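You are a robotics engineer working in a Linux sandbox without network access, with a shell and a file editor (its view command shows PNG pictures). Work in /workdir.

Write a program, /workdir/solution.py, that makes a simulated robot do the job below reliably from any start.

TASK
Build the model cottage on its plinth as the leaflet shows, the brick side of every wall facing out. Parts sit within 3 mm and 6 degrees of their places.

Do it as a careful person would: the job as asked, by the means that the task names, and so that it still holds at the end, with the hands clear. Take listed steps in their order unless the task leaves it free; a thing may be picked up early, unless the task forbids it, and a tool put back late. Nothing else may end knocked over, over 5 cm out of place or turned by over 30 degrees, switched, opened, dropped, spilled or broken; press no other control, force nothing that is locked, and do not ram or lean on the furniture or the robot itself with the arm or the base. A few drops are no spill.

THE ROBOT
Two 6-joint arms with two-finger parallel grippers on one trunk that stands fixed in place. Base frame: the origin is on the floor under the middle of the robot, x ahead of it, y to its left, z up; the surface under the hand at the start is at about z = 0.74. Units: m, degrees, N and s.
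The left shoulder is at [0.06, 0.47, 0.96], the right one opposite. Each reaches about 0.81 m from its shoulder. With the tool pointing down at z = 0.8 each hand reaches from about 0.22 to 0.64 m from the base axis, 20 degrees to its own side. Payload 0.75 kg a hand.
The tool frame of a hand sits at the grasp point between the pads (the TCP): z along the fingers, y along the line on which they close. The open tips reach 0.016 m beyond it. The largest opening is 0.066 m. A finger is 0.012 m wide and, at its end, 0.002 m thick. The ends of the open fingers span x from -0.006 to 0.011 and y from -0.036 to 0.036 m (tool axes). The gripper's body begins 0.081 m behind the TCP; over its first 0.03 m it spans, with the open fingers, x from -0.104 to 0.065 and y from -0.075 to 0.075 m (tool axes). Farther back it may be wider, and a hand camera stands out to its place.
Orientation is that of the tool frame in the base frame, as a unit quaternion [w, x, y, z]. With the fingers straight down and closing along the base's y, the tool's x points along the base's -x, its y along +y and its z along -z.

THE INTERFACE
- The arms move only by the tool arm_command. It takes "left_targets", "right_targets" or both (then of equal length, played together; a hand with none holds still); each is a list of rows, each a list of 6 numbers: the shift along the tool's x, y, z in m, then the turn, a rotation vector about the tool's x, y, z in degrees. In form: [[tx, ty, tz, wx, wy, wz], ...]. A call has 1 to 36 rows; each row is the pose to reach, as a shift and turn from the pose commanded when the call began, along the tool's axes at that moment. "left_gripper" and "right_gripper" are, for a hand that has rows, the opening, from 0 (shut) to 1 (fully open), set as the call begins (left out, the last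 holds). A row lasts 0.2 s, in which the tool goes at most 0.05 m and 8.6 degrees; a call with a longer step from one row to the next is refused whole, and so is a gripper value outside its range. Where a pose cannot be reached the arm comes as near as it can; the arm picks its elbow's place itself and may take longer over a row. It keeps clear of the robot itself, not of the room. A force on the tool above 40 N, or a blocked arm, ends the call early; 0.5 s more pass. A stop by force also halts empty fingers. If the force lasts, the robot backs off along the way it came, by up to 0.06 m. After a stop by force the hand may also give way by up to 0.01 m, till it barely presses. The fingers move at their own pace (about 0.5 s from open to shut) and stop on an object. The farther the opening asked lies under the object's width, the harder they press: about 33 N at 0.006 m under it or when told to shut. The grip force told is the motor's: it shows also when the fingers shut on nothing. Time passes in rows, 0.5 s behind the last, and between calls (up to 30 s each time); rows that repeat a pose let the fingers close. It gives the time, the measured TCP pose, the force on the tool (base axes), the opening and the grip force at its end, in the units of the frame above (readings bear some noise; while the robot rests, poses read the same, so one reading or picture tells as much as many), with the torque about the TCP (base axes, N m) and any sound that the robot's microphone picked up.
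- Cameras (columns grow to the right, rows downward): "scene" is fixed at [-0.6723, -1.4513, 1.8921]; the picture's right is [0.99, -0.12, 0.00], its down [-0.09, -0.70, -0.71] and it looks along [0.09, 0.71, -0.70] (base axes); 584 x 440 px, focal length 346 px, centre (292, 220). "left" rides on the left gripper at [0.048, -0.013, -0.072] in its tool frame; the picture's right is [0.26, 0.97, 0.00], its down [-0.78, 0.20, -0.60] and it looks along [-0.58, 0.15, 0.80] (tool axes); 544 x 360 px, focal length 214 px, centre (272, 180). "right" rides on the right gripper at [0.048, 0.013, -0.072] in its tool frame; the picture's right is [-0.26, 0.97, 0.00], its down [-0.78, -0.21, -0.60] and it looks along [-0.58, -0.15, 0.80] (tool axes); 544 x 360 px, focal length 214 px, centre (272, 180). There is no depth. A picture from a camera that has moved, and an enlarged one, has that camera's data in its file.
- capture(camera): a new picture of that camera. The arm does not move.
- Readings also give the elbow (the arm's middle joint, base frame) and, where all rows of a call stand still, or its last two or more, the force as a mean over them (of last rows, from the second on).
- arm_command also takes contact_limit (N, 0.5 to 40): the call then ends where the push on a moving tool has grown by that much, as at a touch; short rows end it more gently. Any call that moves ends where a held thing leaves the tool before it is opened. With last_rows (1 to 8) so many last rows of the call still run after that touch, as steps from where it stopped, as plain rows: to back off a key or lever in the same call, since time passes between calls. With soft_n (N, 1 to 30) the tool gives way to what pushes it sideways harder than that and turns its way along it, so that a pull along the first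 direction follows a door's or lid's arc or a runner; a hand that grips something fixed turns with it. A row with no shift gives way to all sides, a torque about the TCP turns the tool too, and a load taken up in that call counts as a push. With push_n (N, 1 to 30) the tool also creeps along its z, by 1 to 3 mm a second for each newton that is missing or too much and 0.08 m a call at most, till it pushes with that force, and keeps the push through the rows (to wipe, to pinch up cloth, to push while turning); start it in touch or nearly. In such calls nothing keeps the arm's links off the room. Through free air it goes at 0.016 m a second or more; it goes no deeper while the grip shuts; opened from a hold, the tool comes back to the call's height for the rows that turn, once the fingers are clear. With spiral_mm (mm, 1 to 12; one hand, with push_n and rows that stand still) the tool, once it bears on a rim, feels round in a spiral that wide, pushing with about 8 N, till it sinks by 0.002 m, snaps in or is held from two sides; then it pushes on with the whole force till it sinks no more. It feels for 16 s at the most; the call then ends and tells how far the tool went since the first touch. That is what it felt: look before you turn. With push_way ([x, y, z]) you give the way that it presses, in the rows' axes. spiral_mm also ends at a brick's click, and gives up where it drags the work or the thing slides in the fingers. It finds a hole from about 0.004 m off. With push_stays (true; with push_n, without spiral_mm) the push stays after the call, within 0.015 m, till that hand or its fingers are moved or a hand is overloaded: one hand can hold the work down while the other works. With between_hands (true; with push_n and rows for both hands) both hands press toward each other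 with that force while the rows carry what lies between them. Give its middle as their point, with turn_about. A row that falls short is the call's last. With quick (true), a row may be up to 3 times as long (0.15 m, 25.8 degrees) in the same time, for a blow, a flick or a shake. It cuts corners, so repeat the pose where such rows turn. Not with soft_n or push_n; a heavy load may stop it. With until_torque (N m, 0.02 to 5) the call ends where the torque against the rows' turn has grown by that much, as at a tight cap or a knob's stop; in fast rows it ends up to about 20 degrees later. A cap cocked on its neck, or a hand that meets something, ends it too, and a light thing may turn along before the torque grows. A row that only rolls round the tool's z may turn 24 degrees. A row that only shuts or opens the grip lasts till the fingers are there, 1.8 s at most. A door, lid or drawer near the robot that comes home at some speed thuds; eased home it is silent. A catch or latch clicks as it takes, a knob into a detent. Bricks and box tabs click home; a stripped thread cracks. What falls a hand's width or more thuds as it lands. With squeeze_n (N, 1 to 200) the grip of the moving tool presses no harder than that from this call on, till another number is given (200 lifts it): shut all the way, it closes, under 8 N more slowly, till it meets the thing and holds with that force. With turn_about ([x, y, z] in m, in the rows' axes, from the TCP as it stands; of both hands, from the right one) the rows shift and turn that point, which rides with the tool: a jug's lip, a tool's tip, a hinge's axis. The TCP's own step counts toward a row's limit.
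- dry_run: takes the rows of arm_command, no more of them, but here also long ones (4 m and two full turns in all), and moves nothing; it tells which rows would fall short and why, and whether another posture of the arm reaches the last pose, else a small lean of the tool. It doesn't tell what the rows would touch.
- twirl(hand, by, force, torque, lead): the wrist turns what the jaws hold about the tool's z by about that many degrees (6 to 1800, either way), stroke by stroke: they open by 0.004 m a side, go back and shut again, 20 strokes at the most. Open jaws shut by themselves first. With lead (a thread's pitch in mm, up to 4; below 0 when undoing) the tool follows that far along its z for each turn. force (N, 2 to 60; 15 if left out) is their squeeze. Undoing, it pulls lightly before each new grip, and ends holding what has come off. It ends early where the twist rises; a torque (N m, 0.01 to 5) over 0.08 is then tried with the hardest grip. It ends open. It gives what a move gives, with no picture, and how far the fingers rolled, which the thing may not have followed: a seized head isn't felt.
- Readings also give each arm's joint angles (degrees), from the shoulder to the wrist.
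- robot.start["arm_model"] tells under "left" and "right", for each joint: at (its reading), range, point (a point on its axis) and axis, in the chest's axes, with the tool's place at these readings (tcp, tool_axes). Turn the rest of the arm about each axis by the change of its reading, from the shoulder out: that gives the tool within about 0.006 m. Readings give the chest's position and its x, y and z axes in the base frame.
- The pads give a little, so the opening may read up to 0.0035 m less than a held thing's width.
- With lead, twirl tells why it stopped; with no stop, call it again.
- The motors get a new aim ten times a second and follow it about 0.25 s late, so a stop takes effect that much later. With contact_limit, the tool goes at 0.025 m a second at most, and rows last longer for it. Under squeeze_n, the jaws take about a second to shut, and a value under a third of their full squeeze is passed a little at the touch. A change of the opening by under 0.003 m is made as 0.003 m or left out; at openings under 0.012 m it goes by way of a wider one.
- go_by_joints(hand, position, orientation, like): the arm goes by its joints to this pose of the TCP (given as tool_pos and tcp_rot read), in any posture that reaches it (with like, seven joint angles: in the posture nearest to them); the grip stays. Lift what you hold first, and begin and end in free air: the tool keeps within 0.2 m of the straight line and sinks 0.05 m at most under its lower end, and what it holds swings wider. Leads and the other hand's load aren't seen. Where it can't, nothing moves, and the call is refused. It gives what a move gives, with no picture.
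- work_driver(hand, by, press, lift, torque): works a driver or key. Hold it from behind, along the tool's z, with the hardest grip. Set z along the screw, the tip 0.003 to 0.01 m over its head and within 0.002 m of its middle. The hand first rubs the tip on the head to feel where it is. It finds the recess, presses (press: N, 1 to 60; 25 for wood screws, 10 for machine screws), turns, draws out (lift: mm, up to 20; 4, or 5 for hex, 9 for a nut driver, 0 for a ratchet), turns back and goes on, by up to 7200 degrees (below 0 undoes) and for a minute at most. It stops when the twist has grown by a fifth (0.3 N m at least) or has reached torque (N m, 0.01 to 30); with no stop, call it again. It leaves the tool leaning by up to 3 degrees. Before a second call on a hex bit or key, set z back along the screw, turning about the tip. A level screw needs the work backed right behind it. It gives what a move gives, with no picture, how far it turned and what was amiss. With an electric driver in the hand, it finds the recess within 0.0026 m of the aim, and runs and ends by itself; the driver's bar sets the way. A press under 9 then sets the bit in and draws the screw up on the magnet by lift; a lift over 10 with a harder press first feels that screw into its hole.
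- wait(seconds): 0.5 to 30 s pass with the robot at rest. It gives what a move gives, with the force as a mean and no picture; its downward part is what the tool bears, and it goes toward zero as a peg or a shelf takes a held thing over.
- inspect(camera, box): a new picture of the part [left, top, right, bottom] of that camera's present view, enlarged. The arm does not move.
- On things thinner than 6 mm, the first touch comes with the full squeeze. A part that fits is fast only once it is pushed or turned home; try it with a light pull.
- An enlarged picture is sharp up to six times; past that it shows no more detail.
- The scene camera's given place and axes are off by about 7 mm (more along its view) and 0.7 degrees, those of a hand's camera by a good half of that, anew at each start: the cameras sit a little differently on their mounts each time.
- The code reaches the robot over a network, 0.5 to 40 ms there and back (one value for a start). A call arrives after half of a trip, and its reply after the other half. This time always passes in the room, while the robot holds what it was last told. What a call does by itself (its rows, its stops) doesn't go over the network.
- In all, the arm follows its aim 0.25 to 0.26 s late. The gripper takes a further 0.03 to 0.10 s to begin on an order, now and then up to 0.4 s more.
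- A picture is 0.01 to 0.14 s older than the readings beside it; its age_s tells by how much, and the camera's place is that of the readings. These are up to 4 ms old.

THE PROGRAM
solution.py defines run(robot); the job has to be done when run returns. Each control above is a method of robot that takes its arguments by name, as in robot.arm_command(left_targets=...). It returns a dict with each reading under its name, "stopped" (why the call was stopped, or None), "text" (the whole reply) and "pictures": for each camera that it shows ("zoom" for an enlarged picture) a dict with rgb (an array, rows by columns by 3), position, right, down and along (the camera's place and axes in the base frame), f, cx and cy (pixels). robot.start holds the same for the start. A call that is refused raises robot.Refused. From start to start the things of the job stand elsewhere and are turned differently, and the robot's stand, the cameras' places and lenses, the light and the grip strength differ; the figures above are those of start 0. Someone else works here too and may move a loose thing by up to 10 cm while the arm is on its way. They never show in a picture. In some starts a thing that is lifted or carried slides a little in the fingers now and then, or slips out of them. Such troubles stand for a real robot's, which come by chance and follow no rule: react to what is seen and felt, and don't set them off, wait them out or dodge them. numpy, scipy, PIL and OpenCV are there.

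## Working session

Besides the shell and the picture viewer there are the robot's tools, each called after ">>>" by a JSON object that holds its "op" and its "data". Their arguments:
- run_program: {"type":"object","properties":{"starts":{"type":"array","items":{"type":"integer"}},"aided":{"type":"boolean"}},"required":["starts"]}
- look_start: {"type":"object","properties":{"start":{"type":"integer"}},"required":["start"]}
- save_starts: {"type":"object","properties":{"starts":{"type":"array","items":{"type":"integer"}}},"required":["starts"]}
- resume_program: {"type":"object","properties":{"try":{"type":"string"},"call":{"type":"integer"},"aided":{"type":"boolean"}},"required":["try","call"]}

Start 0 reads:
t: 0.0
left_tool_pos: [0.3402, 0.0984, 0.9796]
left_tcp_rot: [-0.003, 0.0, 1.0, 0.005]
left_ft_force: [0.1, -0.4, 0.6]
left_wrist_torque: [-0.01, 0.02, 0.03]
left_width: 0.0661
left_gripper_force: 0.0
left_joint angles: [53.0, 22.5, 0.0, 74.2, 0.0, 84.1, 52.9]
left_elbow: [0.1619, 0.3341, 1.2141]
right_tool_pos: [0.3206, -0.1502, 1.0395]
right_tcp_rot: [-0.004, -0.001, 1.0, -0.004]
right_ft_force: [-0.9, 0.4, -0.6]
right_wrist_torque: [0.02, 0.0, -0.01]
right_width: 0.0661
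right_gripper_force: 0.1
right_joint angles: [50.8, 10.8, 0.0, 80.0, 0.0, 89.8, 50.7]
right_elbow: [0.1321, -0.3811, 1.2437]
chest position: [-0.0001, 0.0002, 0.9601]
chest axes: [[1.0, 0.0, 0.0], [0.0, 1.0, 0.0], [0.0, 0.0, 1.0]]
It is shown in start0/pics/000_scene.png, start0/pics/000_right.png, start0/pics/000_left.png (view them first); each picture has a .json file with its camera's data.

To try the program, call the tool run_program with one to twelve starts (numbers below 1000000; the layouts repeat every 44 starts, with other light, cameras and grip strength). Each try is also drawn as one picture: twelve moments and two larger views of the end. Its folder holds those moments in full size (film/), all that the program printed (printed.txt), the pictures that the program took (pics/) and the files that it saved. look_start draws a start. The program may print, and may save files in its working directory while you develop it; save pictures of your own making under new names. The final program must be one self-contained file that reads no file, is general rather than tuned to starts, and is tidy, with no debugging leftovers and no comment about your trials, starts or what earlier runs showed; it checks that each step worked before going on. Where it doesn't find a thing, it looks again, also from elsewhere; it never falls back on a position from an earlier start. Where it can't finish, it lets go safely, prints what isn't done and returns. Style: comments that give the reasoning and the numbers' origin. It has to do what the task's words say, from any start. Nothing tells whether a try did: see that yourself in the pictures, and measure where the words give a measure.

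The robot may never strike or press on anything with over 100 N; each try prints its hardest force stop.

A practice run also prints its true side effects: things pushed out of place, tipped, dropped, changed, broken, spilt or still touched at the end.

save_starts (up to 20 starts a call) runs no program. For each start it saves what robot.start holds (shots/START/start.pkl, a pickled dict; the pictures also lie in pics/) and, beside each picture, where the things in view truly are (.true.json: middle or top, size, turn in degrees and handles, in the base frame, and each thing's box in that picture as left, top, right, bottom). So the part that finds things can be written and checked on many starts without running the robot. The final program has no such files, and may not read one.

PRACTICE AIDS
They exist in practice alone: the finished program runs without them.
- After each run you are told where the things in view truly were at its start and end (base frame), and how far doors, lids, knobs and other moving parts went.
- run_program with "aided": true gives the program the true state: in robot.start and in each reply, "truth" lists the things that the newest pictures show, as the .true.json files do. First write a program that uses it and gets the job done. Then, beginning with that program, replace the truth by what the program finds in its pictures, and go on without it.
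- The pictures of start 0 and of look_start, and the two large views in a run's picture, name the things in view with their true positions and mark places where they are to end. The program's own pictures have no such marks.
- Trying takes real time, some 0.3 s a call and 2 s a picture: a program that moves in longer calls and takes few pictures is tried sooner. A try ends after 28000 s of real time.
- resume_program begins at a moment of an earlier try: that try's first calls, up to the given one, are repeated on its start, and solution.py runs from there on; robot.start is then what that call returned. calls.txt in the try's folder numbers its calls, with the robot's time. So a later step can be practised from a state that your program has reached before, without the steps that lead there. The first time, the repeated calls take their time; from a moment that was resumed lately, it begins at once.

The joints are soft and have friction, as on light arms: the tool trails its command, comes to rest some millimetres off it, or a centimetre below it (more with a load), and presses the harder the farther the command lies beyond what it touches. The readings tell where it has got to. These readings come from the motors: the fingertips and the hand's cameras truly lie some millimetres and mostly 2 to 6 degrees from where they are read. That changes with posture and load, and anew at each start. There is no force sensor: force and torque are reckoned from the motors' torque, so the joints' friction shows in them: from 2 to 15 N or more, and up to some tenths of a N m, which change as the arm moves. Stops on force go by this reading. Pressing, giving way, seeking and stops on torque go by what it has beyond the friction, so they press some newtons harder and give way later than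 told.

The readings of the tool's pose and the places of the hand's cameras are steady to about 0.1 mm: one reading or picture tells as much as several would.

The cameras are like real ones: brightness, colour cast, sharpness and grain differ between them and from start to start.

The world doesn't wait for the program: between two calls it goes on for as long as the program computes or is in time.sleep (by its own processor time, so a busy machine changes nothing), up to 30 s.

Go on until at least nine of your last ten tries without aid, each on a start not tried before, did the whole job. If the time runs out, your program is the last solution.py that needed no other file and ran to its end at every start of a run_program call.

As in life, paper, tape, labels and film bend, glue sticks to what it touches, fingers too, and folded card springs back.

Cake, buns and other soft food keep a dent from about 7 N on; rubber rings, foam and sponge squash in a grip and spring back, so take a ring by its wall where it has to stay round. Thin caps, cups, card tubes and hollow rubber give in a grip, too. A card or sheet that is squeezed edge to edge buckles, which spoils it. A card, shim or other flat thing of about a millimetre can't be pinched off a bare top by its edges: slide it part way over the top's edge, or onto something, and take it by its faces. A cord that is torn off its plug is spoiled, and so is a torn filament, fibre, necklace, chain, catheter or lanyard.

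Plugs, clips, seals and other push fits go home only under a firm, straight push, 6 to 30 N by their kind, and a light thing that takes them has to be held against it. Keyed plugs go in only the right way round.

```bash
cd /workdir; ls -laR . | head -50; cat start0/pics/*.json; nproc; free -g; python3 -c "import sys, numpy, scipy, cv2, PIL; print(sys.version, numpy.__version__, scipy.__version__, cv2.__version__, PIL.__version__)"
```

```text
.:
total 16
drwxr-xr-x  4 agent agent 4096 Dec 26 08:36 .
drwxr-xr-x 22 root  root  4096 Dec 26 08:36 ..
drwxr-xr-x  2 agent agent 4096 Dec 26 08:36 pics
drwxr-xr-x  3 agent agent 4096 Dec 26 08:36 start0

./pics:
total 8
drwxr-xr-x 2 agent agent 4096 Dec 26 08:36 .
drwxr-xr-x 4 agent agent 4096 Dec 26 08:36 ..

./start0:
total 12
drwxr-xr-x 3 agent agent 4096 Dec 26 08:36 .
drwxr-xr-x 4 agent agent 4096 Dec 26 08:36 ..
drwxr-xr-x 2 agent agent 4096 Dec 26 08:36 pics

./start0/pics:
total 1096
drwxr-xr-x 2 agent agent   4096 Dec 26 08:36 .
drwxr-xr-x 3 agent agent   4096 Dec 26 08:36 ..
-rw-r--r-- 1 agent agent    195 Jan  1  1970 000_left.json
-rw-r--r-- 1 agent agent 321742 Jan  1  1970 000_left.png
-rw-r--r-- 1 agent agent    199 Jan  1  1970 000_right.json
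-rw-r--r-- 1 agent agent 277214 Jan  1  1970 000_right.png
-rw-r--r-- 1 agent agent    200 Jan  1  1970 000_scene.json
-rw-r--r-- 1 agent agent 497969 Jan  1  1970 000_scene.png
{"position": [0.293, 0.0843, 1.0518], "right": [-0.2548, 0.9669, 0.013], "down": [0.7797, 0.1975, 0.5942], "along": [0.572, 0.1615, -0.8042], "f": 213.8, "cx": 272.0, "cy": 180.0, "age_s": 0.028}{"position": [0.2724, -0.1375, 1.1103], "right": [0.2546, 0.967, -0.0089], "down": [0.7794, -0.1998, 0.5939], "along": [0.5726, -0.1581, -0.8045], "f": 213.8, "cx": 272.0, "cy": 180.0, "age_s": 0.04}{"position": [-0.6723, -1.4513, 1.8921], "right": [0.9922, -0.1243, 0.0], "down": [-0.0872, -0.6959, -0.7128], "along": [0.0886, 0.7073, -0.7014], "f": 346.2, "cx": 292.0, "cy": 220.0, "age_s": 0.098}2
               total        used        free      shared  buff/cache   available
Mem:               3           0           3           0           0           3
Swap:              0           0           0
3.13.15 (main, Aug  5 2026, 12:25:43) [GCC 15.3.0] 2.3.5 1.16.1 4.12.0 12.3.0
```

View /workdir/start0/pics/000_scene.png

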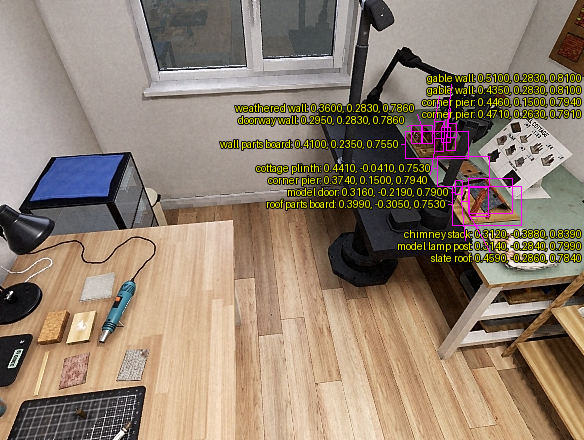

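View /workdir/start0/pics/000_right.png

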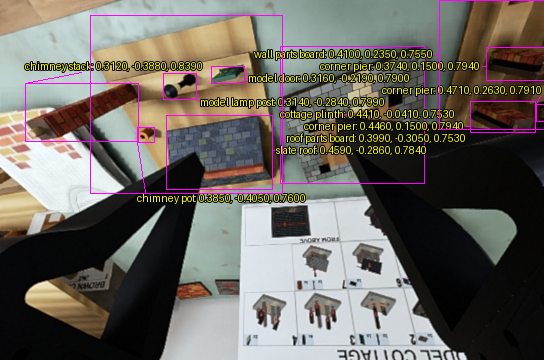

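View /workdir/start0/pics/000_left.png

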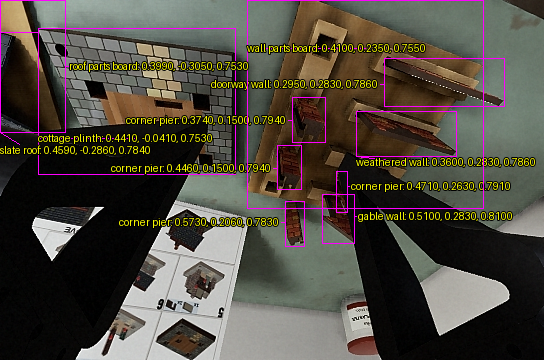

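>>> {"op": "save_starts", "data": {"starts": [0,1,2,3,4,5,6,7,8,9,10,11,12,13,14,15,16,17,18,19]}}

```text
shots/0: start.pkl, pics/000_scene.true.json, pics/000_right.true.json, pics/000_left.true.json
shots/1: start.pkl, pics/000_scene.true.json, pics/000_right.true.json, pics/000_left.true.json
shots/2: start.pkl, pics/000_scene.true.json, pics/000_right.true.json, pics/000_left.true.json
shots/3: start.pkl, pics/000_scene.true.json, pics/000_right.true.json, pics/000_left.true.json
shots/4: start.pkl, pics/000_scene.true.json, pics/000_right.true.json, pics/000_left.true.json
shots/5: start.pkl, pics/000_scene.true.json, pics/000_right.true.json, pics/000_left.true.json
shots/6: start.pkl, pics/000_scene.true.json, pics/000_right.true.json, pics/000_left.true.json
shots/7: start.pkl, pics/000_scene.true.json, pics/000_right.true.json, pics/000_left.true.json
shots/8: start.pkl, pics/000_scene.true.json, pics/000_right.true.json, pics/000_left.true.json
shots/9: start.pkl, pics/000_scene.true.json, pics/000_right.true.json, pics/000_left.true.json
shots/10: start.pkl, pics/000_scene.true.json, pics/000_right.true.json, pics/000_left.true.json
shots/11: start.pkl, pics/000_scene.true.json, pics/000_right.true.json, pics/000_left.true.json
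shots/12: start.pkl, pics/000_scene.true.json, pics/000_right.true.json, pics/000_left.true.json
shots/13: start.pkl, pics/000_scene.true.json, pics/000_right.true.json, pics/000_left.true.json
shots/14: start.pkl, pics/000_scene.true.json, pics/000_right.true.json, pics/000_left.true.json
shots/15: start.pkl, pics/000_scene.true.json, pics/000_right.true.json, pics/000_left.true.json
shots/16: start.pkl, pics/000_scene.true.json, pics/000_right.true.json, pics/000_left.true.json
shots/17: start.pkl, pics/000_scene.true.json, pics/000_right.true.json, pics/000_left.true.json
shots/18: start.pkl, pics/000_scene.true.json, pics/000_right.true.json, pics/000_left.true.json
shots/19: start.pkl, pics/000_scene.true.json, pics/000_right.true.json, pics/000_left.true.json
```

>>> {"op": "look_start", "data": {"start": 1}}

```text
t: 0.0
left_tool_pos: [0.3266, 0.1371, 1.037]
left_tcp_rot: [-0.004, 0.0, 1.0, 0.005]
left_ft_force: [-0.1, -0.5, 0.3]
left_wrist_torque: [0.01, -0.01, 0.02]
left_width: 0.066
left_gripper_force: 0.0
left_joint angles: [51.3, 13.8, 0.0, 76.3, 0.0, 90.7, 51.2]
left_elbow: [0.1411, 0.3688, 1.2369]
right_tool_pos: [0.3169, -0.1587, 1.0791]
right_tcp_rot: [-0.003, -0.001, 1.0, -0.005]
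right_ft_force: [-0.3, -0.3, -0.6]
right_wrist_torque: [0.0, -0.03, 0.0]
right_width: 0.066
right_gripper_force: 0.1
right_joint angles: [50.5, 9.4, 0.0, 74.3, -0.1, 97.0, 50.4]
right_elbow: [0.1289, -0.387, 1.2461]
chest position: [-0.0002, 0.0, 0.96]
chest axes: [[1.0, 0.0004, 0.0], [-0.0004, 1.0, 0.0], [0.0, 0.0, 1.0]]
pictures: runs/002_start1/pics/000_scene.png, runs/002_start1/pics/000_right.png, runs/002_start1/pics/000_left.png
```

```bash
cd /workdir; ls -R shots/0 runs; for c in scene left right; do echo $c; cat shots/0/pics/000_$c.true.json; echo; done; python3 -c "
import pickle
d=pickle.load(open('shots/0/start.pkl','rb'))
for k,v in d.items():
    if k=='pictures':
        for c,p in v.items(): print(c,{a:(b if a!='rgb' else b.shape) for a,b in p.items()})
    else: print(k,repr(v))
"
```

```text
runs:
002_start1

runs/002_start1:
pics

runs/002_start1/pics:
000_left.json
000_left.png
000_right.json
000_right.png
000_scene.json
000_scene.png

shots/0:
pics
start.pkl

shots/0/pics:
000_left.json
000_left.png
000_left.true.json
000_right.json
000_right.png
000_right.true.json
000_scene.json
000_scene.png
000_scene.true.json
scene
{"time_s": 0.0, "things": [{"name": "cottage plinth", "centre": [0.441, -0.041, 0.753], "size": [0.21, 0.172, 0.026], "yaw": -81.0, "tilt": 0, "foot_top_z": [0.74, 0.766], "box": [437, 156, 489, 186]}, {"name": "corner pier", "centre": [0.471, 0.263, 0.791], "size": [0.024, 0.024, 0.087], "yaw": -162.0, "tilt": 0, "foot_top_z": [0.748, 0.835], "box": [441, 127, 450, 142]}, {"name": "corner pier", "centre": [0.374, 0.15, 0.794], "size": [0.024, 0.024, 0.087], "yaw": -90.0, "tilt": 0, "foot_top_z": [0.751, 0.838], "box": [434, 138, 443, 151]}, {"name": "corner pier", "centre": [0.446, 0.15, 0.794], "size": [0.024, 0.024, 0.087], "yaw":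 -90.0, "tilt": 0, "foot_top_z": [0.751, 0.838], "box": [446, 137, 455, 150]}, {"name": "corner pier", "centre": [0.573, 0.206, 0.783], "size": [0.024, 0.024, 0.087], "yaw": 35.0, "tilt": 0, "foot_top_z": [0.74, 0.827]}, {"name": "doorway wall", "centre": [0.295, 0.283, 0.786], "size": [0.117, 0.006, 0.072], "yaw": -90.0, "tilt": 0, "foot_top_z": [0.75, 0.822], "box": [411, 125, 422, 143]}, {"name": "weathered wall", "centre": [0.36, 0.283, 0.786], "size": [0.117, 0.006, 0.072], "yaw": -90.0, "tilt": 0, "foot_top_z": [0.75, 0.822], "box": [421, 125, 432, 143]}, {"name": "gable wall", "centre": [0.435, 0.283, 0.81], "size": [0.109, 0.006, 0.121], "yaw": -90.0, "tilt": 0, "foot_top_z": [0.75, 0.871], "box": [434, 121, 444, 138]}, {"name": "gable wall", "centre": [0.51, 0.283, 0.81], "size": [0.109, 0.006, 0.121], "yaw": -90.0, "tilt": 0, "foot_top_z": [0.75, 0.871], "box": [447, 123, 456, 137]}, {"name": "model door", "centre": [0.316, -0.219, 0.79], "size": [0.032, 0.005, 0.068], "yaw": -91.0, "tilt": 0, "foot_top_z": [0.756, 0.824], "box": [455, 180, 462, 194]}, {"name": "chimney stack", "centre": [0.312, -0.388, 0.839], "size": [0.022, 0.022, 0.178], "yaw": -91.0, "tilt": 0, "foot_top_z": [0.75, 0.928], "box": [469, 187, 488, 216]}, {"name": "model lamp post", "centre": [0.314, -0.284, 0.799], "size": [0.017, 0.017, 0.097], "yaw": -91.0, "tilt": 0, "foot_top_z": [0.751, 0.848], "box": [461, 186, 469, 201]}, {"name": "slate roof", "centre": [0.459, -0.286, 0.784], "size": [0.172, 0.136, 0.072], "yaw": -91.0, "tilt": 0, "foot_top_z": [0.748, 0.82], "box": [468, 178, 512, 213]}, {"name": "chimney pot", "centre": [0.385, -0.405, 0.76], "size": [0.018, 0.018, 0.024], "yaw": -91.0, "tilt": 0, "foot_top_z": [0.748, 0.772]}, {"name": "wall parts board", "centre": [0.41, 0.235,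 0.755], "size": [0.25, 0.29, 0.03], "yaw": -90.0, "tilt": 0, "foot_top_z": [0.74, 0.77], "box": [405, 131, 468, 158]}, {"name": "roof parts board", "centre": [0.399, -0.305, 0.753], "size": [0.25, 0.29, 0.026], "yaw": -91.0, "tilt": 0, "foot_top_z": [0.74, 0.766], "box": [452, 186, 521, 225]}]}
left
{"time_s": 0.0, "things": [{"name": "cottage plinth", "centre": [0.441, -0.041, 0.753], "size": [0.21, 0.172, 0.026], "yaw": -81.0, "tilt": 0, "foot_top_z": [0.74, 0.766], "box": [38, 28, 235, 174]}, {"name": "corner pier", "centre": [0.471, 0.263, 0.791], "size": [0.024, 0.024, 0.087], "yaw": -162.0, "tilt": 0, "foot_top_z": [0.748, 0.835], "box": [336, 171, 347, 212]}, {"name": "corner pier", "centre": [0.374, 0.15, 0.794], "size": [0.024, 0.024, 0.087], "yaw": -90.0, "tilt": 0, "foot_top_z": [0.751, 0.838], "box": [292, 97, 325, 142]}, {"name": "corner pier", "centre": [0.446, 0.15, 0.794], "size": [0.024, 0.024, 0.087], "yaw": -90.0, "tilt": 0, "foot_top_z": [0.751, 0.838], "box": [277, 145, 301, 189]}, {"name": "corner pier", "centre": [0.573, 0.206, 0.783], "size": [0.024, 0.024, 0.087], "yaw": 35.0, "tilt": 0, "foot_top_z": [0.74, 0.827], "box": [285, 201, 304, 246]}, {"name": "doorway wall", "centre": [0.295, 0.283, 0.786], "size": [0.117, 0.006, 0.072], "yaw": -90.0, "tilt": 0, "foot_top_z": [0.75, 0.822], "box": [384, 58, 504, 106]}, {"name": "weathered wall", "centre": [0.36, 0.283, 0.786], "size": [0.117, 0.006, 0.072], "yaw": -90.0, "tilt": 0, "foot_top_z": [0.75, 0.822], "box": [356, 111, 456, 156]}, {"name": "gable wall", "centre": [0.435, 0.283, 0.81], "size": [0.109, 0.006, 0.121], "yaw": -90.0, "tilt": 0, "foot_top_z": [0.75, 0.871]}, {"name": "gable wall", "centre": [0.51, 0.283, 0.81], "size": [0.109, 0.006, 0.121], "yaw": -90.0, "tilt": 0, "foot_top_z":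 [0.75, 0.871], "box": [322, 194, 354, 243]}, {"name": "model door", "centre": [0.316, -0.219, 0.79], "size": [0.032, 0.005, 0.068], "yaw": -91.0, "tilt": 0, "foot_top_z": [0.756, 0.824]}, {"name": "chimney stack", "centre": [0.312, -0.388, 0.839], "size": [0.022, 0.022, 0.178], "yaw": -91.0, "tilt": 0, "foot_top_z": [0.75, 0.928]}, {"name": "model lamp post", "centre": [0.314, -0.284, 0.799], "size": [0.017, 0.017, 0.097], "yaw": -91.0, "tilt": 0, "foot_top_z": [0.751, 0.848]}, {"name": "slate roof", "centre": [0.459, -0.286, 0.784], "size": [0.172, 0.136, 0.072], "yaw": -91.0, "tilt": 0, "foot_top_z": [0.748, 0.82], "box": [0, 32, 38, 132]}, {"name": "chimney pot", "centre": [0.385, -0.405, 0.76], "size": [0.018, 0.018, 0.024], "yaw": -91.0, "tilt": 0, "foot_top_z": [0.748, 0.772]}, {"name": "wall parts board", "centre": [0.41, 0.235, 0.755], "size": [0.25, 0.29, 0.03], "yaw": -90.0, "tilt": 0, "foot_top_z": [0.74, 0.77], "box": [247, 0, 483, 208]}, {"name": "roof parts board", "centre": [0.399, -0.305, 0.753], "size": [0.25, 0.29, 0.026], "yaw": -91.0, "tilt": 0, "foot_top_z": [0.74, 0.766], "box": [0, 0, 65, 132]}]}
right
{"time_s": 0.0, "things": [{"name": "cottage plinth", "centre": [0.441, -0.041, 0.753], "size": [0.21, 0.172, 0.026], "yaw": -81.0, "tilt": 0, "foot_top_z": [0.74, 0.766], "box": [280, 46, 424, 183]}, {"name": "corner pier", "centre": [0.471, 0.263, 0.791], "size": [0.024, 0.024, 0.087], "yaw": -162.0, "tilt": 0, "foot_top_z": [0.748, 0.835], "box": [536, 104, 544, 121]}, {"name": "corner pier", "centre": [0.374, 0.15, 0.794], "size": [0.024, 0.024, 0.087], "yaw": -90.0, "tilt": 0, "foot_top_z": [0.751, 0.838], "box": [486, 47, 544, 80]}, {"name": "corner pier", "centre": [0.446, 0.15, 0.794], "size": [0.024, 0.024, 0.087], "yaw": -90.0, "tilt": 0,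 "foot_top_z": [0.751, 0.838], "box": [470, 101, 535, 132]}, {"name": "corner pier", "centre": [0.573, 0.206, 0.783], "size": [0.024, 0.024, 0.087], "yaw": 35.0, "tilt": 0, "foot_top_z": [0.74, 0.827]}, {"name": "doorway wall", "centre": [0.295, 0.283, 0.786], "size": [0.117, 0.006, 0.072], "yaw": -90.0, "tilt": 0, "foot_top_z": [0.75, 0.822]}, {"name": "weathered wall", "centre": [0.36, 0.283, 0.786], "size": [0.117, 0.006, 0.072], "yaw": -90.0, "tilt": 0, "foot_top_z": [0.75, 0.822]}, {"name": "gable wall", "centre": [0.435, 0.283, 0.81], "size": [0.109, 0.006, 0.121], "yaw": -90.0, "tilt": 0, "foot_top_z": [0.75, 0.871]}, {"name": "gable wall", "centre": [0.51, 0.283, 0.81], "size": [0.109, 0.006, 0.121], "yaw": -90.0, "tilt": 0, "foot_top_z": [0.75, 0.871]}, {"name": "model door", "centre": [0.316, -0.219, 0.79], "size": [0.032, 0.005, 0.068], "yaw": -91.0, "tilt": 0, "foot_top_z": [0.756, 0.824], "box": [211, 66, 244, 83]}, {"name": "chimney stack", "centre": [0.312, -0.388, 0.839], "size": [0.022, 0.022, 0.178], "yaw": -91.0, "tilt": 0, "foot_top_z": [0.75, 0.928], "box": [25, 83, 138, 141]}, {"name": "model lamp post", "centre": [0.314, -0.284, 0.799], "size": [0.017, 0.017, 0.097], "yaw": -91.0, "tilt": 0, "foot_top_z": [0.751, 0.848], "box": [163, 73, 196, 99]}, {"name": "slate roof", "centre": [0.459, -0.286, 0.784], "size": [0.172, 0.136, 0.072], "yaw": -91.0, "tilt": 0, "foot_top_z": [0.748, 0.82], "box": [166, 115, 272, 189]}, {"name": "chimney pot", "centre": [0.385, -0.405, 0.76], "size": [0.018, 0.018, 0.024], "yaw": -91.0, "tilt": 0, "foot_top_z": [0.748, 0.772], "box": [137, 127, 154, 142]}, {"name": "wall parts board", "centre": [0.41, 0.235, 0.755], "size": [0.25, 0.29, 0.03], "yaw": -90.0, "tilt": 0, "foot_top_z": [0.74, 0.77], "box": [439, 0, 544, 129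]}, {"name": "roof parts board", "centre": [0.399, -0.305, 0.753], "size": [0.25, 0.29, 0.026], "yaw": -91.0, "tilt": 0, "foot_top_z": [0.74, 0.766], "box": [90, 15, 282, 193]}]}
stopped None
text 't: 0.0\nleft_tool_pos: [0.3402, 0.0984, 0.9796]\nleft_tcp_rot: [-0.003, 0.0, 1.0, 0.005]\nleft_ft_force: [0.1, -0.4, 0.6]\nleft_wrist_torque: [-0.01, 0.02, 0.03]\nleft_width: 0.0661\nleft_gripper_force: 0.0\nleft_joint angles: [53.0, 22.5, 0.0, 74.2, 0.0, 84.1, 52.9]\nleft_elbow: [0.1619, 0.3341, 1.2141]\nright_tool_pos: [0.3206, -0.1502, 1.0395]\nright_tcp_rot: [-0.004, -0.001, 1.0, -0.004]\nright_ft_force: [-0.9, 0.4, -0.6]\nright_wrist_torque: [0.02, 0.0, -0.01]\nright_width: 0.0661\nright_gripper_force: 0.1\nright_joint angles: [50.8, 10.8, 0.0, 80.0, 0.0, 89.8, 50.7]\nright_elbow: [0.1321, -0.3811, 1.2437]\nchest position: [-0.0001, 0.0002, 0.9601]\nchest axes: [[1.0, 0.0, 0.0], [0.0, 1.0, 0.0], [0.0, 0.0, 1.0]]'
t 0.0
left_tool_pos [0.3402, 0.0984, 0.9796]
left_tcp_rot [-0.003, 0.0, 1.0, 0.005]
left_ft_force [0.1, -0.4, 0.6]
left_wrist_torque [-0.01, 0.02, 0.03]
left_width 0.0661
left_gripper_force 0.0
left_joint angles [53.0, 22.5, 0.0, 74.2, 0.0, 84.1, 52.9]
left_elbow [0.1619, 0.3341, 1.2141]
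right_tool_pos [0.3206, -0.1502, 1.0395]
right_tcp_rot [-0.004, -0.001, 1.0, -0.004]
right_ft_force [-0.9, 0.4, -0.6]
right_wrist_torque [0.02, 0.0, -0.01]
right_width 0.0661
right_gripper_force 0.1
right_joint angles [50.8, 10.8, 0.0, 80.0, 0.0, 89.8, 50.7]
right_elbow [0.1321, -0.3811, 1.2437]
chest position [-0.0001, 0.0002, 0.9601]
chest axes [[1.0, 0.0, 0.0], [0.0, 1.0, 0.0], [0.0, 0.0, 1.0]]
scene {'position': array([-0.6723, -1.4513,  1.8921]), 'right': array([ 0.9922, -0.1243,  0.    ]), 'down': array([-0.0872, -0.6959, -0.7128]), 'along': array([ 0.0886,  0.7073, -0.7014]), 'f': 346.2, 'cx': 292.0, 'cy': 220.0, 'age_s': 0.098, 'rgb': (440, 584, 3)}
right {'position': array([ 0.2724, -0.1375,  1.1103]), 'right': array([ 0.2546,  0.967 , -0.0089]), 'down': array([ 0.7794, -0.1998,  0.5939]), 'along': array([ 0.5726, -0.1581, -0.8045]), 'f': 213.8, 'cx': 272.0, 'cy': 180.0, 'age_s': 0.04, 'rgb': (360, 544, 3)}
left {'position': array([0.293 , 0.0843, 1.0518]), 'right': array([-0.2548,  0.9669,  0.013 ]), 'down': array([0.7797, 0.1975, 0.5942]), 'along': array([ 0.572 ,  0.1615, -0.8042]), 'f': 213.8, 'cx': 272.0, 'cy': 180.0, 'age_s': 0.028, 'rgb': (360, 544, 3)}
arm_model {'left': {'at': [52.99, 22.54, 0.0, 74.17, -0.03, 84.06, 52.9], 'range': [[-175.0, 175.0], [-104.0, 70.0], [0.0, 0.0], [2.0, 178.0], [-175.0, 175.0], [-105.0, 126.0], [-175.0, 175.0]], 'point': [[0.06, 0.47, -0.048], [0.06, 0.47, 0.0], [0.06, 0.47, 0.0], [0.1623, 0.3343, 0.2543], [0.2819, 0.1757, 0.2309], [0.3417, 0.0963, 0.2193], [0.3409, 0.0975, 0.1145]], 'axis': [[0.0, 0.0, -1.0], [0.7985, 0.602, 0.0], [0.0, 0.0, 0.0], [0.7985, 0.602, 0.0], [-0.5978, 0.7931, 0.1167], [0.7986, 0.6019, 0.0005], [0.0076, -0.0109, 0.9999]], 'slides': [False, False, False, False, False, False, False], 'tcp': [0.3402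, 0.0985, 0.0195], 'tool_axes': [[-1.0, 0.0008, 0.0068], [0.0009, 0.9999, 0.0109], [-0.0068, 0.0109, -0.9999]]}, 'right': {'at': [50.83, 10.8, 0.0, 80.02, 0.0, 89.82, 50.69], 'range': [[-175.0, 175.0], [-104.0, 70.0], [0.0, 0.0], [2.0, 178.0], [-175.0, 175.0], [-105.0, 126.0], [-175.0, 175.0]], 'point': [[0.06, -0.47, -0.0481], [0.06, -0.47, 0.0], [0.06, -0.47, 0.0], [0.1324, -0.3811, 0.2835], [0.2588, -0.226, 0.2807], [0.3219, -0.1485, 0.2792], [0.3212, -0.1494, 0.1745]], 'axis': [[0.0, 0.0, 1.0], [-0.7753, 0.6316, 0.0], [0.0, 0.0, 0.0], [-0.7753, 0.6316, 0.0], [0.6316, 0.7752, -0.0143], [-0.7753, 0.6316, 0.0], [-0.007, -0.0086, -0.9999]], 'slides': [False, False, False, False, False, False, False], 'tcp': [0.3206, -0.1502, 0.0795], 'tool_axes': [[-1.0, -0.0017, 0.0062], [-0.0017, 1.0, -0.0086], [-0.0062, -0.0086, -0.9999]]}}
```

View /workdir/runs/002_start1/pics/000_right.png

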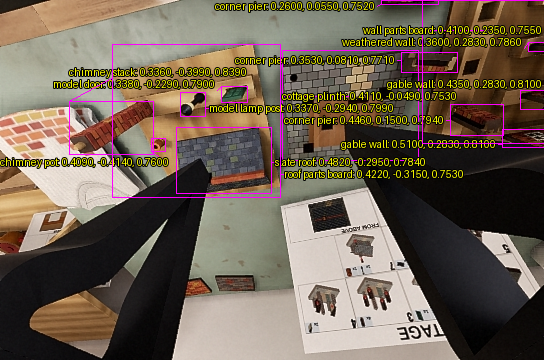

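View /workdir/runs/002_start1/pics/000_left.png

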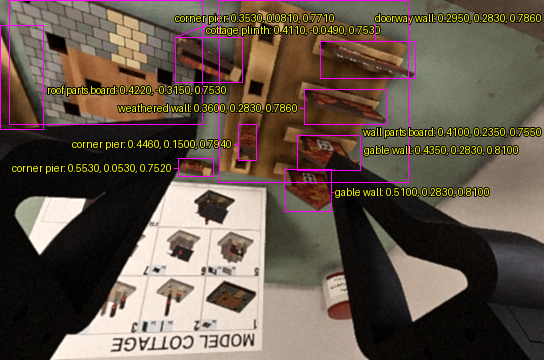

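```bash
cd /workdir; python3 -c "
import json
for s in range(20):
    d=json.load(open(f'shots/{s}/pics/000_scene.true.json'))
    print('--',s)
    seen=set()
    for c in ['scene','left','right']:
      d=json.load(open(f'shots/{s}/pics/000_{c}.true.json'))
      for t in d['things']:
        k=(t['name'],tuple(t['centre']))
        if k in seen: continue
        seen.add(k)
        if s<3 or t['name'] in ('corner pier','cottage plinth','wall parts board','roof parts board'):
          print('  ',t['name'],t['centre'],t['size'],t['yaw'],t['tilt'],t['foot_top_z'], {k:v for k,v in t.items() if k not in ('name','centre','size','yaw','tilt','foot_top_z','box')} or '')
"
```

```text
-- 0
   cottage plinth [0.441, -0.041, 0.753] [0.21, 0.172, 0.026] -81.0 0 [0.74, 0.766] 
   corner pier [0.471, 0.263, 0.791] [0.024, 0.024, 0.087] -162.0 0 [0.748, 0.835] 
   corner pier [0.374, 0.15, 0.794] [0.024, 0.024, 0.087] -90.0 0 [0.751, 0.838] 
   corner pier [0.446, 0.15, 0.794] [0.024, 0.024, 0.087] -90.0 0 [0.751, 0.838] 
   corner pier [0.573, 0.206, 0.783] [0.024, 0.024, 0.087] 35.0 0 [0.74, 0.827] 
   doorway wall [0.295, 0.283, 0.786] [0.117, 0.006, 0.072] -90.0 0 [0.75, 0.822] 
   weathered wall [0.36, 0.283, 0.786] [0.117, 0.006, 0.072] -90.0 0 [0.75, 0.822] 
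   gable wall [0.435, 0.283, 0.81] [0.109, 0.006, 0.121] -90.0 0 [0.75, 0.871] 
   gable wall [0.51, 0.283, 0.81] [0.109, 0.006, 0.121] -90.0 0 [0.75, 0.871] 
   model door [0.316, -0.219, 0.79] [0.032, 0.005, 0.068] -91.0 0 [0.756, 0.824] 
   chimney stack [0.312, -0.388, 0.839] [0.022, 0.022, 0.178] -91.0 0 [0.75, 0.928] 
   model lamp post [0.314, -0.284, 0.799] [0.017, 0.017, 0.097] -91.0 0 [0.751, 0.848] 
   slate roof [0.459, -0.286, 0.784] [0.172, 0.136, 0.072] -91.0 0 [0.748, 0.82] 
   chimney pot [0.385, -0.405, 0.76] [0.018, 0.018, 0.024] -91.0 0 [0.748, 0.772] 
   wall parts board [0.41, 0.235, 0.755] [0.25, 0.29, 0.03] -90.0 0 [0.74, 0.77] 
   roof parts board [0.399, -0.305, 0.753] [0.25, 0.29, 0.026] -91.0 0 [0.74, 0.766] 
-- 1
   cottage plinth [0.411, -0.049, 0.753] [0.21, 0.172, 0.026] -94.0 0 [0.74, 0.766] 
   corner pier [0.26, 0.055, 0.752] [0.024, 0.024, 0.087] 162.0 90 [0.74, 0.764] 
   corner pier [0.353, 0.081, 0.771] [0.024, 0.024, 0.087] 86.0 70 [0.744, 0.798] 
   corner pier [0.446, 0.15, 0.794] [0.024, 0.024, 0.087] -90.0 0 [0.751, 0.838] 
   corner pier [0.553, 0.053, 0.752] [0.024, 0.024, 0.087] -1.0 90 [0.74, 0.764] 
   doorway wall [0.295, 0.283, 0.786] [0.117, 0.006, 0.072] -90.0 0 [0.75, 0.822] 
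   weathered wall [0.36, 0.283, 0.786] [0.117, 0.006, 0.072] -90.0 0 [0.75, 0.822] 
   gable wall [0.435, 0.283, 0.81] [0.109, 0.006, 0.121] -90.0 0 [0.75, 0.871] 
   gable wall [0.51, 0.283, 0.81] [0.109, 0.006, 0.121] -90.0 0 [0.75, 0.871] 
   model door [0.338, -0.229, 0.79] [0.032, 0.005, 0.068] -90.0 0 [0.756, 0.824] 
   chimney stack [0.336, -0.399, 0.839] [0.022, 0.022, 0.178] -90.0 0 [0.75, 0.928] 
   model lamp post [0.337, -0.294, 0.799] [0.017, 0.017, 0.097] -90.0 0 [0.751, 0.848] 
   slate roof [0.482, -0.295, 0.784] [0.172, 0.136, 0.072] -90.0 0 [0.748, 0.82] 
   chimney pot [0.409, -0.414, 0.76] [0.018, 0.018, 0.024] -90.0 0 [0.748, 0.772] 
   wall parts board [0.41, 0.235, 0.755] [0.25, 0.29, 0.03] -90.0 0 [0.74, 0.77] 
   roof parts board [0.422, -0.315, 0.753] [0.25, 0.29, 0.026] -90.0 0 [0.74, 0.766] 
-- 2
   cottage plinth [0.421, 0.06, 0.753] [0.21, 0.172, 0.026] -95.0 0 [0.74, 0.766] 
   corner pier [0.309, 0.135, 0.752] [0.024, 0.024, 0.087] -22.0 90 [0.74, 0.764] 
   corner pier [0.374, 0.25, 0.794] [0.024, 0.024, 0.087] -90.0 0 [0.751, 0.838] 
   corner pier [0.446, 0.25, 0.794] [0.024, 0.024, 0.087] -90.0 0 [0.751, 0.838] 
   corner pier [0.569, 0.243, 0.783] [0.024, 0.024, 0.087] 171.0 0 [0.74, 0.827] 
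   doorway wall [0.295, 0.383, 0.786] [0.117, 0.006, 0.072] -90.0 0 [0.75, 0.822] 
   weathered wall [0.36, 0.383, 0.786] [0.117, 0.006, 0.072] -90.0 0 [0.75, 0.822] 
   gable wall [0.435, 0.383, 0.81] [0.109, 0.006, 0.121] -90.0 0 [0.75, 0.871] 
   gable wall [0.51, 0.383, 0.81] [0.109, 0.006, 0.121] -90.0 0 [0.75, 0.871] 
   model door [0.333, -0.129, 0.79] [0.032, 0.005, 0.068] -89.0 0 [0.756, 0.824] 
   chimney stack [0.337, -0.299, 0.839] [0.022, 0.022, 0.178] -89.0 0 [0.75, 0.928] 
   model lamp post [0.334, -0.194, 0.799] [0.017, 0.017, 0.097] -89.0 0 [0.751, 0.848] 
   slate roof [0.479, -0.191, 0.784] [0.172, 0.136, 0.072] -89.0 0 [0.748, 0.82] 
   chimney pot [0.41, -0.313, 0.76] [0.018, 0.018, 0.024] -89.0 0 [0.748, 0.772] 
   wall parts board [0.41, 0.335, 0.755] [0.25, 0.29, 0.03] -90.0 0 [0.74, 0.77] 
   roof parts board [0.42, -0.213, 0.753] [0.25, 0.29, 0.026] -89.0 0 [0.74, 0.766] 
-- 3
   cottage plinth [0.44, 0.015, 0.753] [0.21, 0.172, 0.026] -90.0 0 [0.74, 0.766] 
   corner pier [0.302, 0.2, 0.794] [0.024, 0.024, 0.087] -90.0 0 [0.751, 0.838] 
   corner pier [0.366, 0.143, 0.783] [0.024, 0.024, 0.087] -14.0 0 [0.74, 0.827] 
   corner pier [0.428, 0.138, 0.772] [0.024, 0.024, 0.087] 4.0 69 [0.745, 0.799] 
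   corner pier [0.618, 0.281, 0.752] [0.024, 0.024, 0.087] -172.0 90 [0.74, 0.764] 
   wall parts board [0.41, 0.285, 0.755] [0.25, 0.29, 0.03] -90.0 0 [0.74, 0.77] 
   roof parts board [0.416, -0.258, 0.753] [0.25, 0.29, 0.026] -88.0 0 [0.74, 0.766] 
-- 4
   cottage plinth [0.445, 0.006, 0.753] [0.21, 0.172, 0.026] -95.0 0 [0.74, 0.766] 
   corner pier [0.286, 0.097, 0.752] [0.024, 0.024, 0.087] -18.0 90 [0.74, 0.764] 
   corner pier [0.374, 0.2, 0.794] [0.024, 0.024, 0.087] -90.0 0 [0.751, 0.838] 
   corner pier [0.419, 0.139, 0.77] [0.024, 0.024, 0.087] -19.0 72 [0.744, 0.796] 
   corner pier [0.577, 0.186, 0.783] [0.024, 0.024, 0.087] 134.0 0 [0.74, 0.827] 
   wall parts board [0.41, 0.285, 0.755] [0.25, 0.29, 0.03] -90.0 0 [0.74, 0.77] 
   roof parts board [0.407, -0.261, 0.753] [0.25, 0.29, 0.026] -90.0 0 [0.74, 0.766] 
-- 5
   cottage plinth [0.421, 0.064, 0.753] [0.21, 0.172, 0.026] -90.0 0 [0.74, 0.766] 
   corner pier [0.432, 0.189, 0.771] [0.024, 0.024, 0.087] -156.0 71 [0.744, 0.798] 
   corner pier [0.374, 0.25, 0.794] [0.024, 0.024, 0.087] -90.0 0 [0.751, 0.838] 
   corner pier [0.386, 0.196, 0.783] [0.024, 0.024, 0.087] 92.0 0 [0.74, 0.827] 
   corner pier [0.567, 0.207, 0.783] [0.024, 0.024, 0.087] 179.0 0 [0.74, 0.827] 
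   wall parts board [0.41, 0.335, 0.755] [0.25, 0.29, 0.03] -90.0 0 [0.74, 0.77] 
   roof parts board [0.436, -0.211, 0.753] [0.25, 0.29, 0.026] -92.0 0 [0.74, 0.766] 
-- 6
   cottage plinth [0.542, -0.107, 0.753] [0.21, 0.172, 0.026] -91.0 0 [0.74, 0.766] 
   corner pier [0.357, 0.051, 0.783] [0.024, 0.024, 0.087] 134.0 0 [0.74, 0.827] 
   corner pier [0.435, -0.008, 0.752] [0.024, 0.024, 0.087] -8.0 90 [0.74, 0.764] 
   corner pier [0.523, 0.042, 0.783] [0.024, 0.024, 0.087] 117.0 0 [0.74, 0.827] 
   corner pier [0.571, 0.021, 0.767] [0.024, 0.024, 0.087] -18.0 65 [0.736, 0.798] 
   roof parts board [0.51, -0.355, 0.753] [0.25, 0.29, 0.026] -90.0 0 [0.74, 0.766] 
   wall parts board [0.51, 0.185, 0.755] [0.25, 0.29, 0.03] -90.0 0 [0.74, 0.77] 
-- 7
   cottage plinth [0.406, 0.007, 0.753] [0.21, 0.172, 0.026] -84.0 0 [0.74, 0.766] 
   corner pier [0.289, 0.114, 0.752] [0.024, 0.024, 0.087] 9.0 90 [0.74, 0.764] 
   corner pier [0.378, 0.204, 0.794] [0.024, 0.024, 0.087] -91.0 0 [0.751, 0.838] 
   corner pier [0.44, 0.163, 0.791] [0.024, 0.024, 0.087] -76.0 0 [0.748, 0.835] 
   corner pier [0.609, 0.289, 0.752] [0.024, 0.024, 0.087] -83.0 90 [0.74, 0.764] 
   wall parts board [0.415, 0.289, 0.755] [0.25, 0.29, 0.03] -91.0 0 [0.74, 0.77] 
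   roof parts board [0.393, -0.258, 0.753] [0.25, 0.29, 0.026] -92.0 0 [0.74, 0.766] 
-- 8
   cottage plinth [0.429, 0.005, 0.753] [0.21, 0.172, 0.026] -94.0 0 [0.74, 0.766] 
   corner pier [0.302, 0.2, 0.794] [0.024, 0.024, 0.087] -90.0 0 [0.751, 0.838] 
   corner pier [0.349, 0.142, 0.783] [0.024, 0.024, 0.087] -59.0 0 [0.74, 0.827] 
   corner pier [0.446, 0.2, 0.794] [0.024, 0.024, 0.087] -90.0 0 [0.751, 0.838] 
   corner pier [0.579, 0.16, 0.783] [0.024, 0.024, 0.087] 49.0 0 [0.74, 0.827] 
   roof parts board [0.41, -0.255, 0.753] [0.25, 0.29, 0.026] -90.0 0 [0.74, 0.766] 
   wall parts board [0.41, 0.285, 0.755] [0.25, 0.29, 0.03] -90.0 0 [0.74, 0.77] 
-- 9
   cottage plinth [0.417, 0.102, 0.753] [0.21, 0.172, 0.026] -91.0 0 [0.74, 0.766] 
   corner pier [0.277, 0.19, 0.752] [0.024, 0.024, 0.087] 111.0 90 [0.74, 0.764] 
   corner pier [0.374, 0.3, 0.794] [0.024, 0.024, 0.087] -90.0 0 [0.751, 0.838] 
   corner pier [0.462, 0.222, 0.77] [0.024, 0.024, 0.087] 89.0 58 [0.737, 0.803] 
   corner pier [0.576, 0.32, 0.783] [0.024, 0.024, 0.087] -108.0 0 [0.74, 0.827] 
   wall parts board [0.41, 0.385, 0.755] [0.25, 0.29, 0.03] -90.0 0 [0.74, 0.77] 
   roof parts board [0.404, -0.159, 0.753] [0.25, 0.29, 0.026] -93.0 0 [0.74, 0.766] 
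-- 10
   cottage plinth [0.444, -0.042, 0.753] [0.21, 0.172, 0.026] -98.0 0 [0.74, 0.766] 
   corner pier [0.352, 0.15, 0.794] [0.024, 0.024, 0.087] -90.0 0 [0.751, 0.838] 
   corner pier [0.485, 0.081, 0.771] [0.024, 0.024, 0.087] -176.0 71 [0.744, 0.797] 
   corner pier [0.496, 0.15, 0.794] [0.024, 0.024, 0.087] -90.0 0 [0.751, 0.838] 
   corner pier [0.597, 0.096, 0.783] [0.024, 0.024, 0.087] -95.0 0 [0.74, 0.827] 
   roof parts board [0.46, -0.305, 0.753] [0.25, 0.29, 0.026] -90.0 0 [0.74, 0.766] 
   wall parts board [0.46, 0.235, 0.755] [0.25, 0.29, 0.03] -90.0 0 [0.74, 0.77] 
-- 11
   cottage plinth [0.441, 0.016, 0.753] [0.21, 0.172, 0.026] -100.0 0 [0.74, 0.766] 
   corner pier [0.306, 0.154, 0.791] [0.024, 0.024, 0.087] -86.0 0 [0.748, 0.835] 
   corner pier [0.375, 0.192, 0.794] [0.024, 0.024, 0.087] -89.0 0 [0.751, 0.838] 
   corner pier [0.447, 0.194, 0.794] [0.024, 0.024, 0.087] -89.0 0 [0.751, 0.838] 
   corner pier [0.519, 0.196, 0.794] [0.024, 0.024, 0.087] -89.0 0 [0.751, 0.838] 
   wall parts board [0.409, 0.278, 0.755] [0.25, 0.29, 0.03] -89.0 0 [0.74, 0.77] 
   roof parts board [0.422, -0.256, 0.753] [0.25, 0.29, 0.026] -90.0 0 [0.74, 0.766] 
-- 12
   cottage plinth [0.548, 0.057, 0.753] [0.21, 0.172, 0.026] -87.0 0 [0.74, 0.766] 
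   corner pier [0.371, 0.148, 0.752] [0.024, 0.024, 0.087] -23.0 90 [0.74, 0.764] 
   corner pier [0.474, 0.25, 0.794] [0.024, 0.024, 0.087] -90.0 0 [0.751, 0.838] 
   corner pier [0.468, 0.173, 0.771] [0.024, 0.024, 0.087] 179.0 60 [0.738, 0.804] 
   corner pier [0.676, 0.315, 0.783] [0.024, 0.024, 0.087] 96.0 0 [0.74, 0.827] 
   roof parts board [0.498, -0.209, 0.753] [0.25, 0.29, 0.026] -94.0 0 [0.74, 0.766] 
   wall parts board [0.51, 0.335, 0.755] [0.25, 0.29, 0.03] -90.0 0 [0.74, 0.77] 
-- 13
   cottage plinth [0.405, 0.081, 0.753] [0.21, 0.172, 0.026] -93.0 0 [0.74, 0.766] 
   corner pier [0.302, 0.25, 0.794] [0.024, 0.024, 0.087] -90.0 0 [0.751, 0.838] 
   corner pier [0.374, 0.25, 0.794] [0.024, 0.024, 0.087] -90.0 0 [0.751, 0.838] 
   corner pier [0.446, 0.25, 0.794] [0.024, 0.024, 0.087] -90.0 0 [0.751, 0.838] 
   corner pier [0.574, 0.22, 0.783] [0.024, 0.024, 0.087] 52.0 0 [0.74, 0.827] 
   roof parts board [0.414, -0.212, 0.753] [0.25, 0.29, 0.026] -97.0 0 [0.74, 0.766] 
   wall parts board [0.41, 0.335, 0.755] [0.25, 0.29, 0.03] -90.0 0 [0.74, 0.77] 
-- 14
   cottage plinth [0.417, -0.048, 0.753] [0.21, 0.172, 0.026] -97.0 0 [0.74, 0.766] 
   corner pier [0.302, 0.15, 0.794] [0.024, 0.024, 0.087] -90.0 0 [0.751, 0.838] 
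   corner pier [0.388, 0.087, 0.77] [0.024, 0.024, 0.087] 83.0 72 [0.744, 0.796] 
   corner pier [0.446, 0.15, 0.794] [0.024, 0.024, 0.087] -90.0 0 [0.751, 0.838] 
   corner pier [0.537, 0.191, 0.791] [0.024, 0.024, 0.087] -94.0 0 [0.748, 0.835] 
   wall parts board [0.41, 0.235, 0.755] [0.25, 0.29, 0.03] -90.0 0 [0.74, 0.77] 
   roof parts board [0.426, -0.313, 0.753] [0.25, 0.29, 0.026] -87.0 0 [0.74, 0.766] 
-- 15
   cottage plinth [0.411, -0.007, 0.753] [0.21, 0.172, 0.026] -89.0 0 [0.74, 0.766] 
   corner pier [0.3, 0.089, 0.752] [0.024, 0.024, 0.087] 2.0 90 [0.74, 0.764] 
   corner pier [0.374, 0.2, 0.794] [0.024, 0.024, 0.087] -90.0 0 [0.751, 0.838] 
   corner pier [0.446, 0.2, 0.794] [0.024, 0.024, 0.087] -90.0 0 [0.751, 0.838] 
   corner pier [0.557, 0.119, 0.783] [0.024, 0.024, 0.087] 151.0 0 [0.74, 0.827] 
   roof parts board [0.41, -0.255, 0.753] [0.25, 0.29, 0.026] -90.0 0 [0.74, 0.766] 
   wall parts board [0.41, 0.285, 0.755] [0.25, 0.29, 0.03] -90.0 0 [0.74, 0.77] 
-- 16
   cottage plinth [0.494, -0.048, 0.753] [0.21, 0.172, 0.026] -96.0 0 [0.74, 0.766] 
   corner pier [0.352, 0.15, 0.794] [0.024, 0.024, 0.087] -90.0 0 [0.751, 0.838] 
   corner pier [0.424, 0.15, 0.794] [0.024, 0.024, 0.087] -90.0 0 [0.751, 0.838] 
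   corner pier [0.496, 0.15, 0.794] [0.024, 0.024, 0.087] -90.0 0 [0.751, 0.838] 
   corner pier [0.571, 0.072, 0.768] [0.024, 0.024, 0.087] -96.0 65 [0.736, 0.799] 
   wall parts board [0.46, 0.235, 0.755] [0.25, 0.29, 0.03] -90.0 0 [0.74, 0.77] 
   roof parts board [0.46, -0.305, 0.753] [0.25, 0.29, 0.026] -90.0 0 [0.74, 0.766] 
-- 17
   cottage plinth [0.443, 0.105, 0.753] [0.21, 0.172, 0.026] -83.0 0 [0.74, 0.766] 
   corner pier [0.302, 0.3, 0.794] [0.024, 0.024, 0.087] -90.0 0 [0.751, 0.838] 
   corner pier [0.394, 0.238, 0.769] [0.024, 0.024, 0.087] -165.0 74 [0.745, 0.793] 
   corner pier [0.446, 0.3, 0.794] [0.024, 0.024, 0.087] -90.0 0 [0.751, 0.838] 
   corner pier [0.569, 0.321, 0.783] [0.024, 0.024, 0.087] 98.0 0 [0.74, 0.827] 
   roof parts board [0.41, -0.158, 0.753] [0.25, 0.29, 0.026] -88.0 0 [0.74, 0.766] 
   wall parts board [0.41, 0.385, 0.755] [0.25, 0.29, 0.03] -90.0 0 [0.74, 0.77] 
-- 18
   cottage plinth [0.443, 0.009, 0.753] [0.21, 0.172, 0.026] -84.0 0 [0.74, 0.766] 
   corner pier [0.302, 0.2, 0.794] [0.024, 0.024, 0.087] -90.0 0 [0.751, 0.838] 
   corner pier [0.41, 0.124, 0.773] [0.024, 0.024, 0.087] 178.0 60 [0.74, 0.805] 
   corner pier [0.361, 0.135, 0.77] [0.024, 0.024, 0.087] -6.0 73 [0.744, 0.795] 
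   corner pier [0.584, 0.255, 0.783] [0.024, 0.024, 0.087] -58.0 0 [0.74, 0.827] 
   wall parts board [0.41, 0.285, 0.755] [0.25, 0.29, 0.03] -90.0 0 [0.74, 0.77] 
   roof parts board [0.425, -0.26, 0.753] [0.25, 0.29, 0.026] -85.0 0 [0.74, 0.766] 
-- 19
   cottage plinth [0.51, -0.045, 0.753] [0.21, 0.172, 0.026] -86.0 0 [0.74, 0.766] 
   corner pier [0.406, 0.143, 0.794] [0.024, 0.024, 0.087] -87.0 0 [0.751, 0.838] 
   corner pier [0.478, 0.147, 0.794] [0.024, 0.024, 0.087] -87.0 0 [0.751, 0.838] 
   corner pier [0.523, 0.085, 0.771] [0.024, 0.024, 0.087] -167.0 71 [0.745, 0.797] 
   corner pier [0.622, 0.154, 0.794] [0.024, 0.024, 0.087] -87.0 0 [0.751, 0.838] 
   roof parts board [0.514, -0.298, 0.753] [0.25, 0.29, 0.026] -91.0 0 [0.74, 0.766] 
   wall parts board [0.51, 0.234, 0.755] [0.25, 0.29, 0.03] -87.0 0 [0.74, 0.77] 
```

>>> {"op": "save_starts", "data": {"starts": [20,21,22,23,24,25,26,27,28,29,30,31,32,33,34,35,36,37,38,39]}}

```text
shots/20: start.pkl, pics/000_scene.true.json, pics/000_right.true.json, pics/000_left.true.json
shots/21: start.pkl, pics/000_scene.true.json, pics/000_right.true.json, pics/000_left.true.json
shots/22: start.pkl, pics/000_scene.true.json, pics/000_right.true.json, pics/000_left.true.json
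shots/23: start.pkl, pics/000_scene.true.json, pics/000_right.true.json, pics/000_left.true.json
shots/24: start.pkl, pics/000_scene.true.json, pics/000_right.true.json, pics/000_left.true.json
shots/25: start.pkl, pics/000_scene.true.json, pics/000_right.true.json, pics/000_left.true.json
shots/26: start.pkl, pics/000_scene.true.json, pics/000_right.true.json, pics/000_left.true.json
shots/27: start.pkl, pics/000_scene.true.json, pics/000_right.true.json, pics/000_left.true.json
shots/28: start.pkl, pics/000_scene.true.json, pics/000_right.true.json, pics/000_left.true.json
shots/29: start.pkl, pics/000_scene.true.json, pics/000_right.true.json, pics/000_left.true.json
shots/30: start.pkl, pics/000_scene.true.json, pics/000_right.true.json, pics/000_left.true.json
shots/31: start.pkl, pics/000_scene.true.json, pics/000_right.true.json, pics/000_left.true.json
shots/32: start.pkl, pics/000_scene.true.json, pics/000_right.true.json, pics/000_left.true.json
shots/33: start.pkl, pics/000_scene.true.json, pics/000_right.true.json, pics/000_left.true.json
shots/34: start.pkl, pics/000_scene.true.json, pics/000_right.true.json, pics/000_left.true.json
shots/35: start.pkl, pics/000_scene.true.json, pics/000_right.true.json, pics/000_left.true.json
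shots/36: start.pkl, pics/000_scene.true.json, pics/000_right.true.json, pics/000_left.true.json
shots/37: start.pkl, pics/000_scene.true.json, pics/000_right.true.json, pics/000_left.true.json
shots/38: start.pkl, pics/000_scene.true.json, pics/000_right.true.json, pics/000_left.true.json
shots/39: start.pkl, pics/000_scene.true.json, pics/000_right.true.json, pics/000_left.true.json
```

>>> {"op": "save_starts", "data": {"starts": [40,41,42,43,44,45]}}

```text
shots/40: start.pkl, pics/000_scene.true.json, pics/000_right.true.json, pics/000_left.true.json
shots/41: start.pkl, pics/000_scene.true.json, pics/000_right.true.json, pics/000_left.true.json
shots/42: start.pkl, pics/000_scene.true.json, pics/000_right.true.json, pics/000_left.true.json
shots/43: start.pkl, pics/000_scene.true.json, pics/000_right.true.json, pics/000_left.true.json
shots/44: start.pkl, pics/000_scene.true.json, pics/000_right.true.json, pics/000_left.true.json
shots/45: start.pkl, pics/000_scene.true.json, pics/000_right.true.json, pics/000_left.true.json
```

```bash
cd /workdir; cat > solution.py <<'EOF'
import numpy as np, time, pickle
from PIL import Image
def run(robot):
    print(dir(robot))
    print(robot.start.get('truth'))
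    r = robot.inspect(camera='scene', box=[390,100,560,230])
    print(r['text']); print({k:(v if k!='rgb' else v.shape) for k,v in r['pictures']['zoom'].items()}); print(r.keys())
    r = robot.inspect(camera='scene', box=[470,115,567,200])
    print({k:(v if k!='rgb' else v.shape) for k,v in r['pictures']['zoom'].items()})
    r = robot.inspect(camera='right', box=[230,190,450,360])
    print({k:(v if k!='rgb' else v.shape) for k,v in r['pictures']['zoom'].items()})
    r = robot.inspect(camera='left', box=[0,0,272,180])
    print({k:(v if k!='rgb' else v.shape) for k,v in r['pictures']['zoom'].items()})
    r = robot.inspect(camera='left', box=[240,0,512,260])
    print({k:(v if k!='rgb' else v.shape) for k,v in r['pictures']['zoom'].items()})
    r = robot.inspect(camera='left', box=[0,0,544,360])
    print({k:(v if k!='rgb' else v.shape) for k,v in r['pictures']['zoom'].items()})
    r = robot.inspect(camera='right', box=[20,10,290,200])
    print({k:(v if k!='rgb' else v.shape) for k,v in r['pictures']['zoom'].items()})
    r = robot.capture(camera='right')
    print(r['text']); print(r.keys())
    r = robot.arm_command(left_targets=[[0,0,-0.02,0,0,0]])
    print(r['text']); print(r.keys(), r['pictures'].keys())
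    r = robot.dry_run(left_targets=[[0,0,-0.02,0,0,0],[0.5,0,0,0,0,0]])
    print(r['text']); print(r.keys())
EOF
```

```text
(no output)
```

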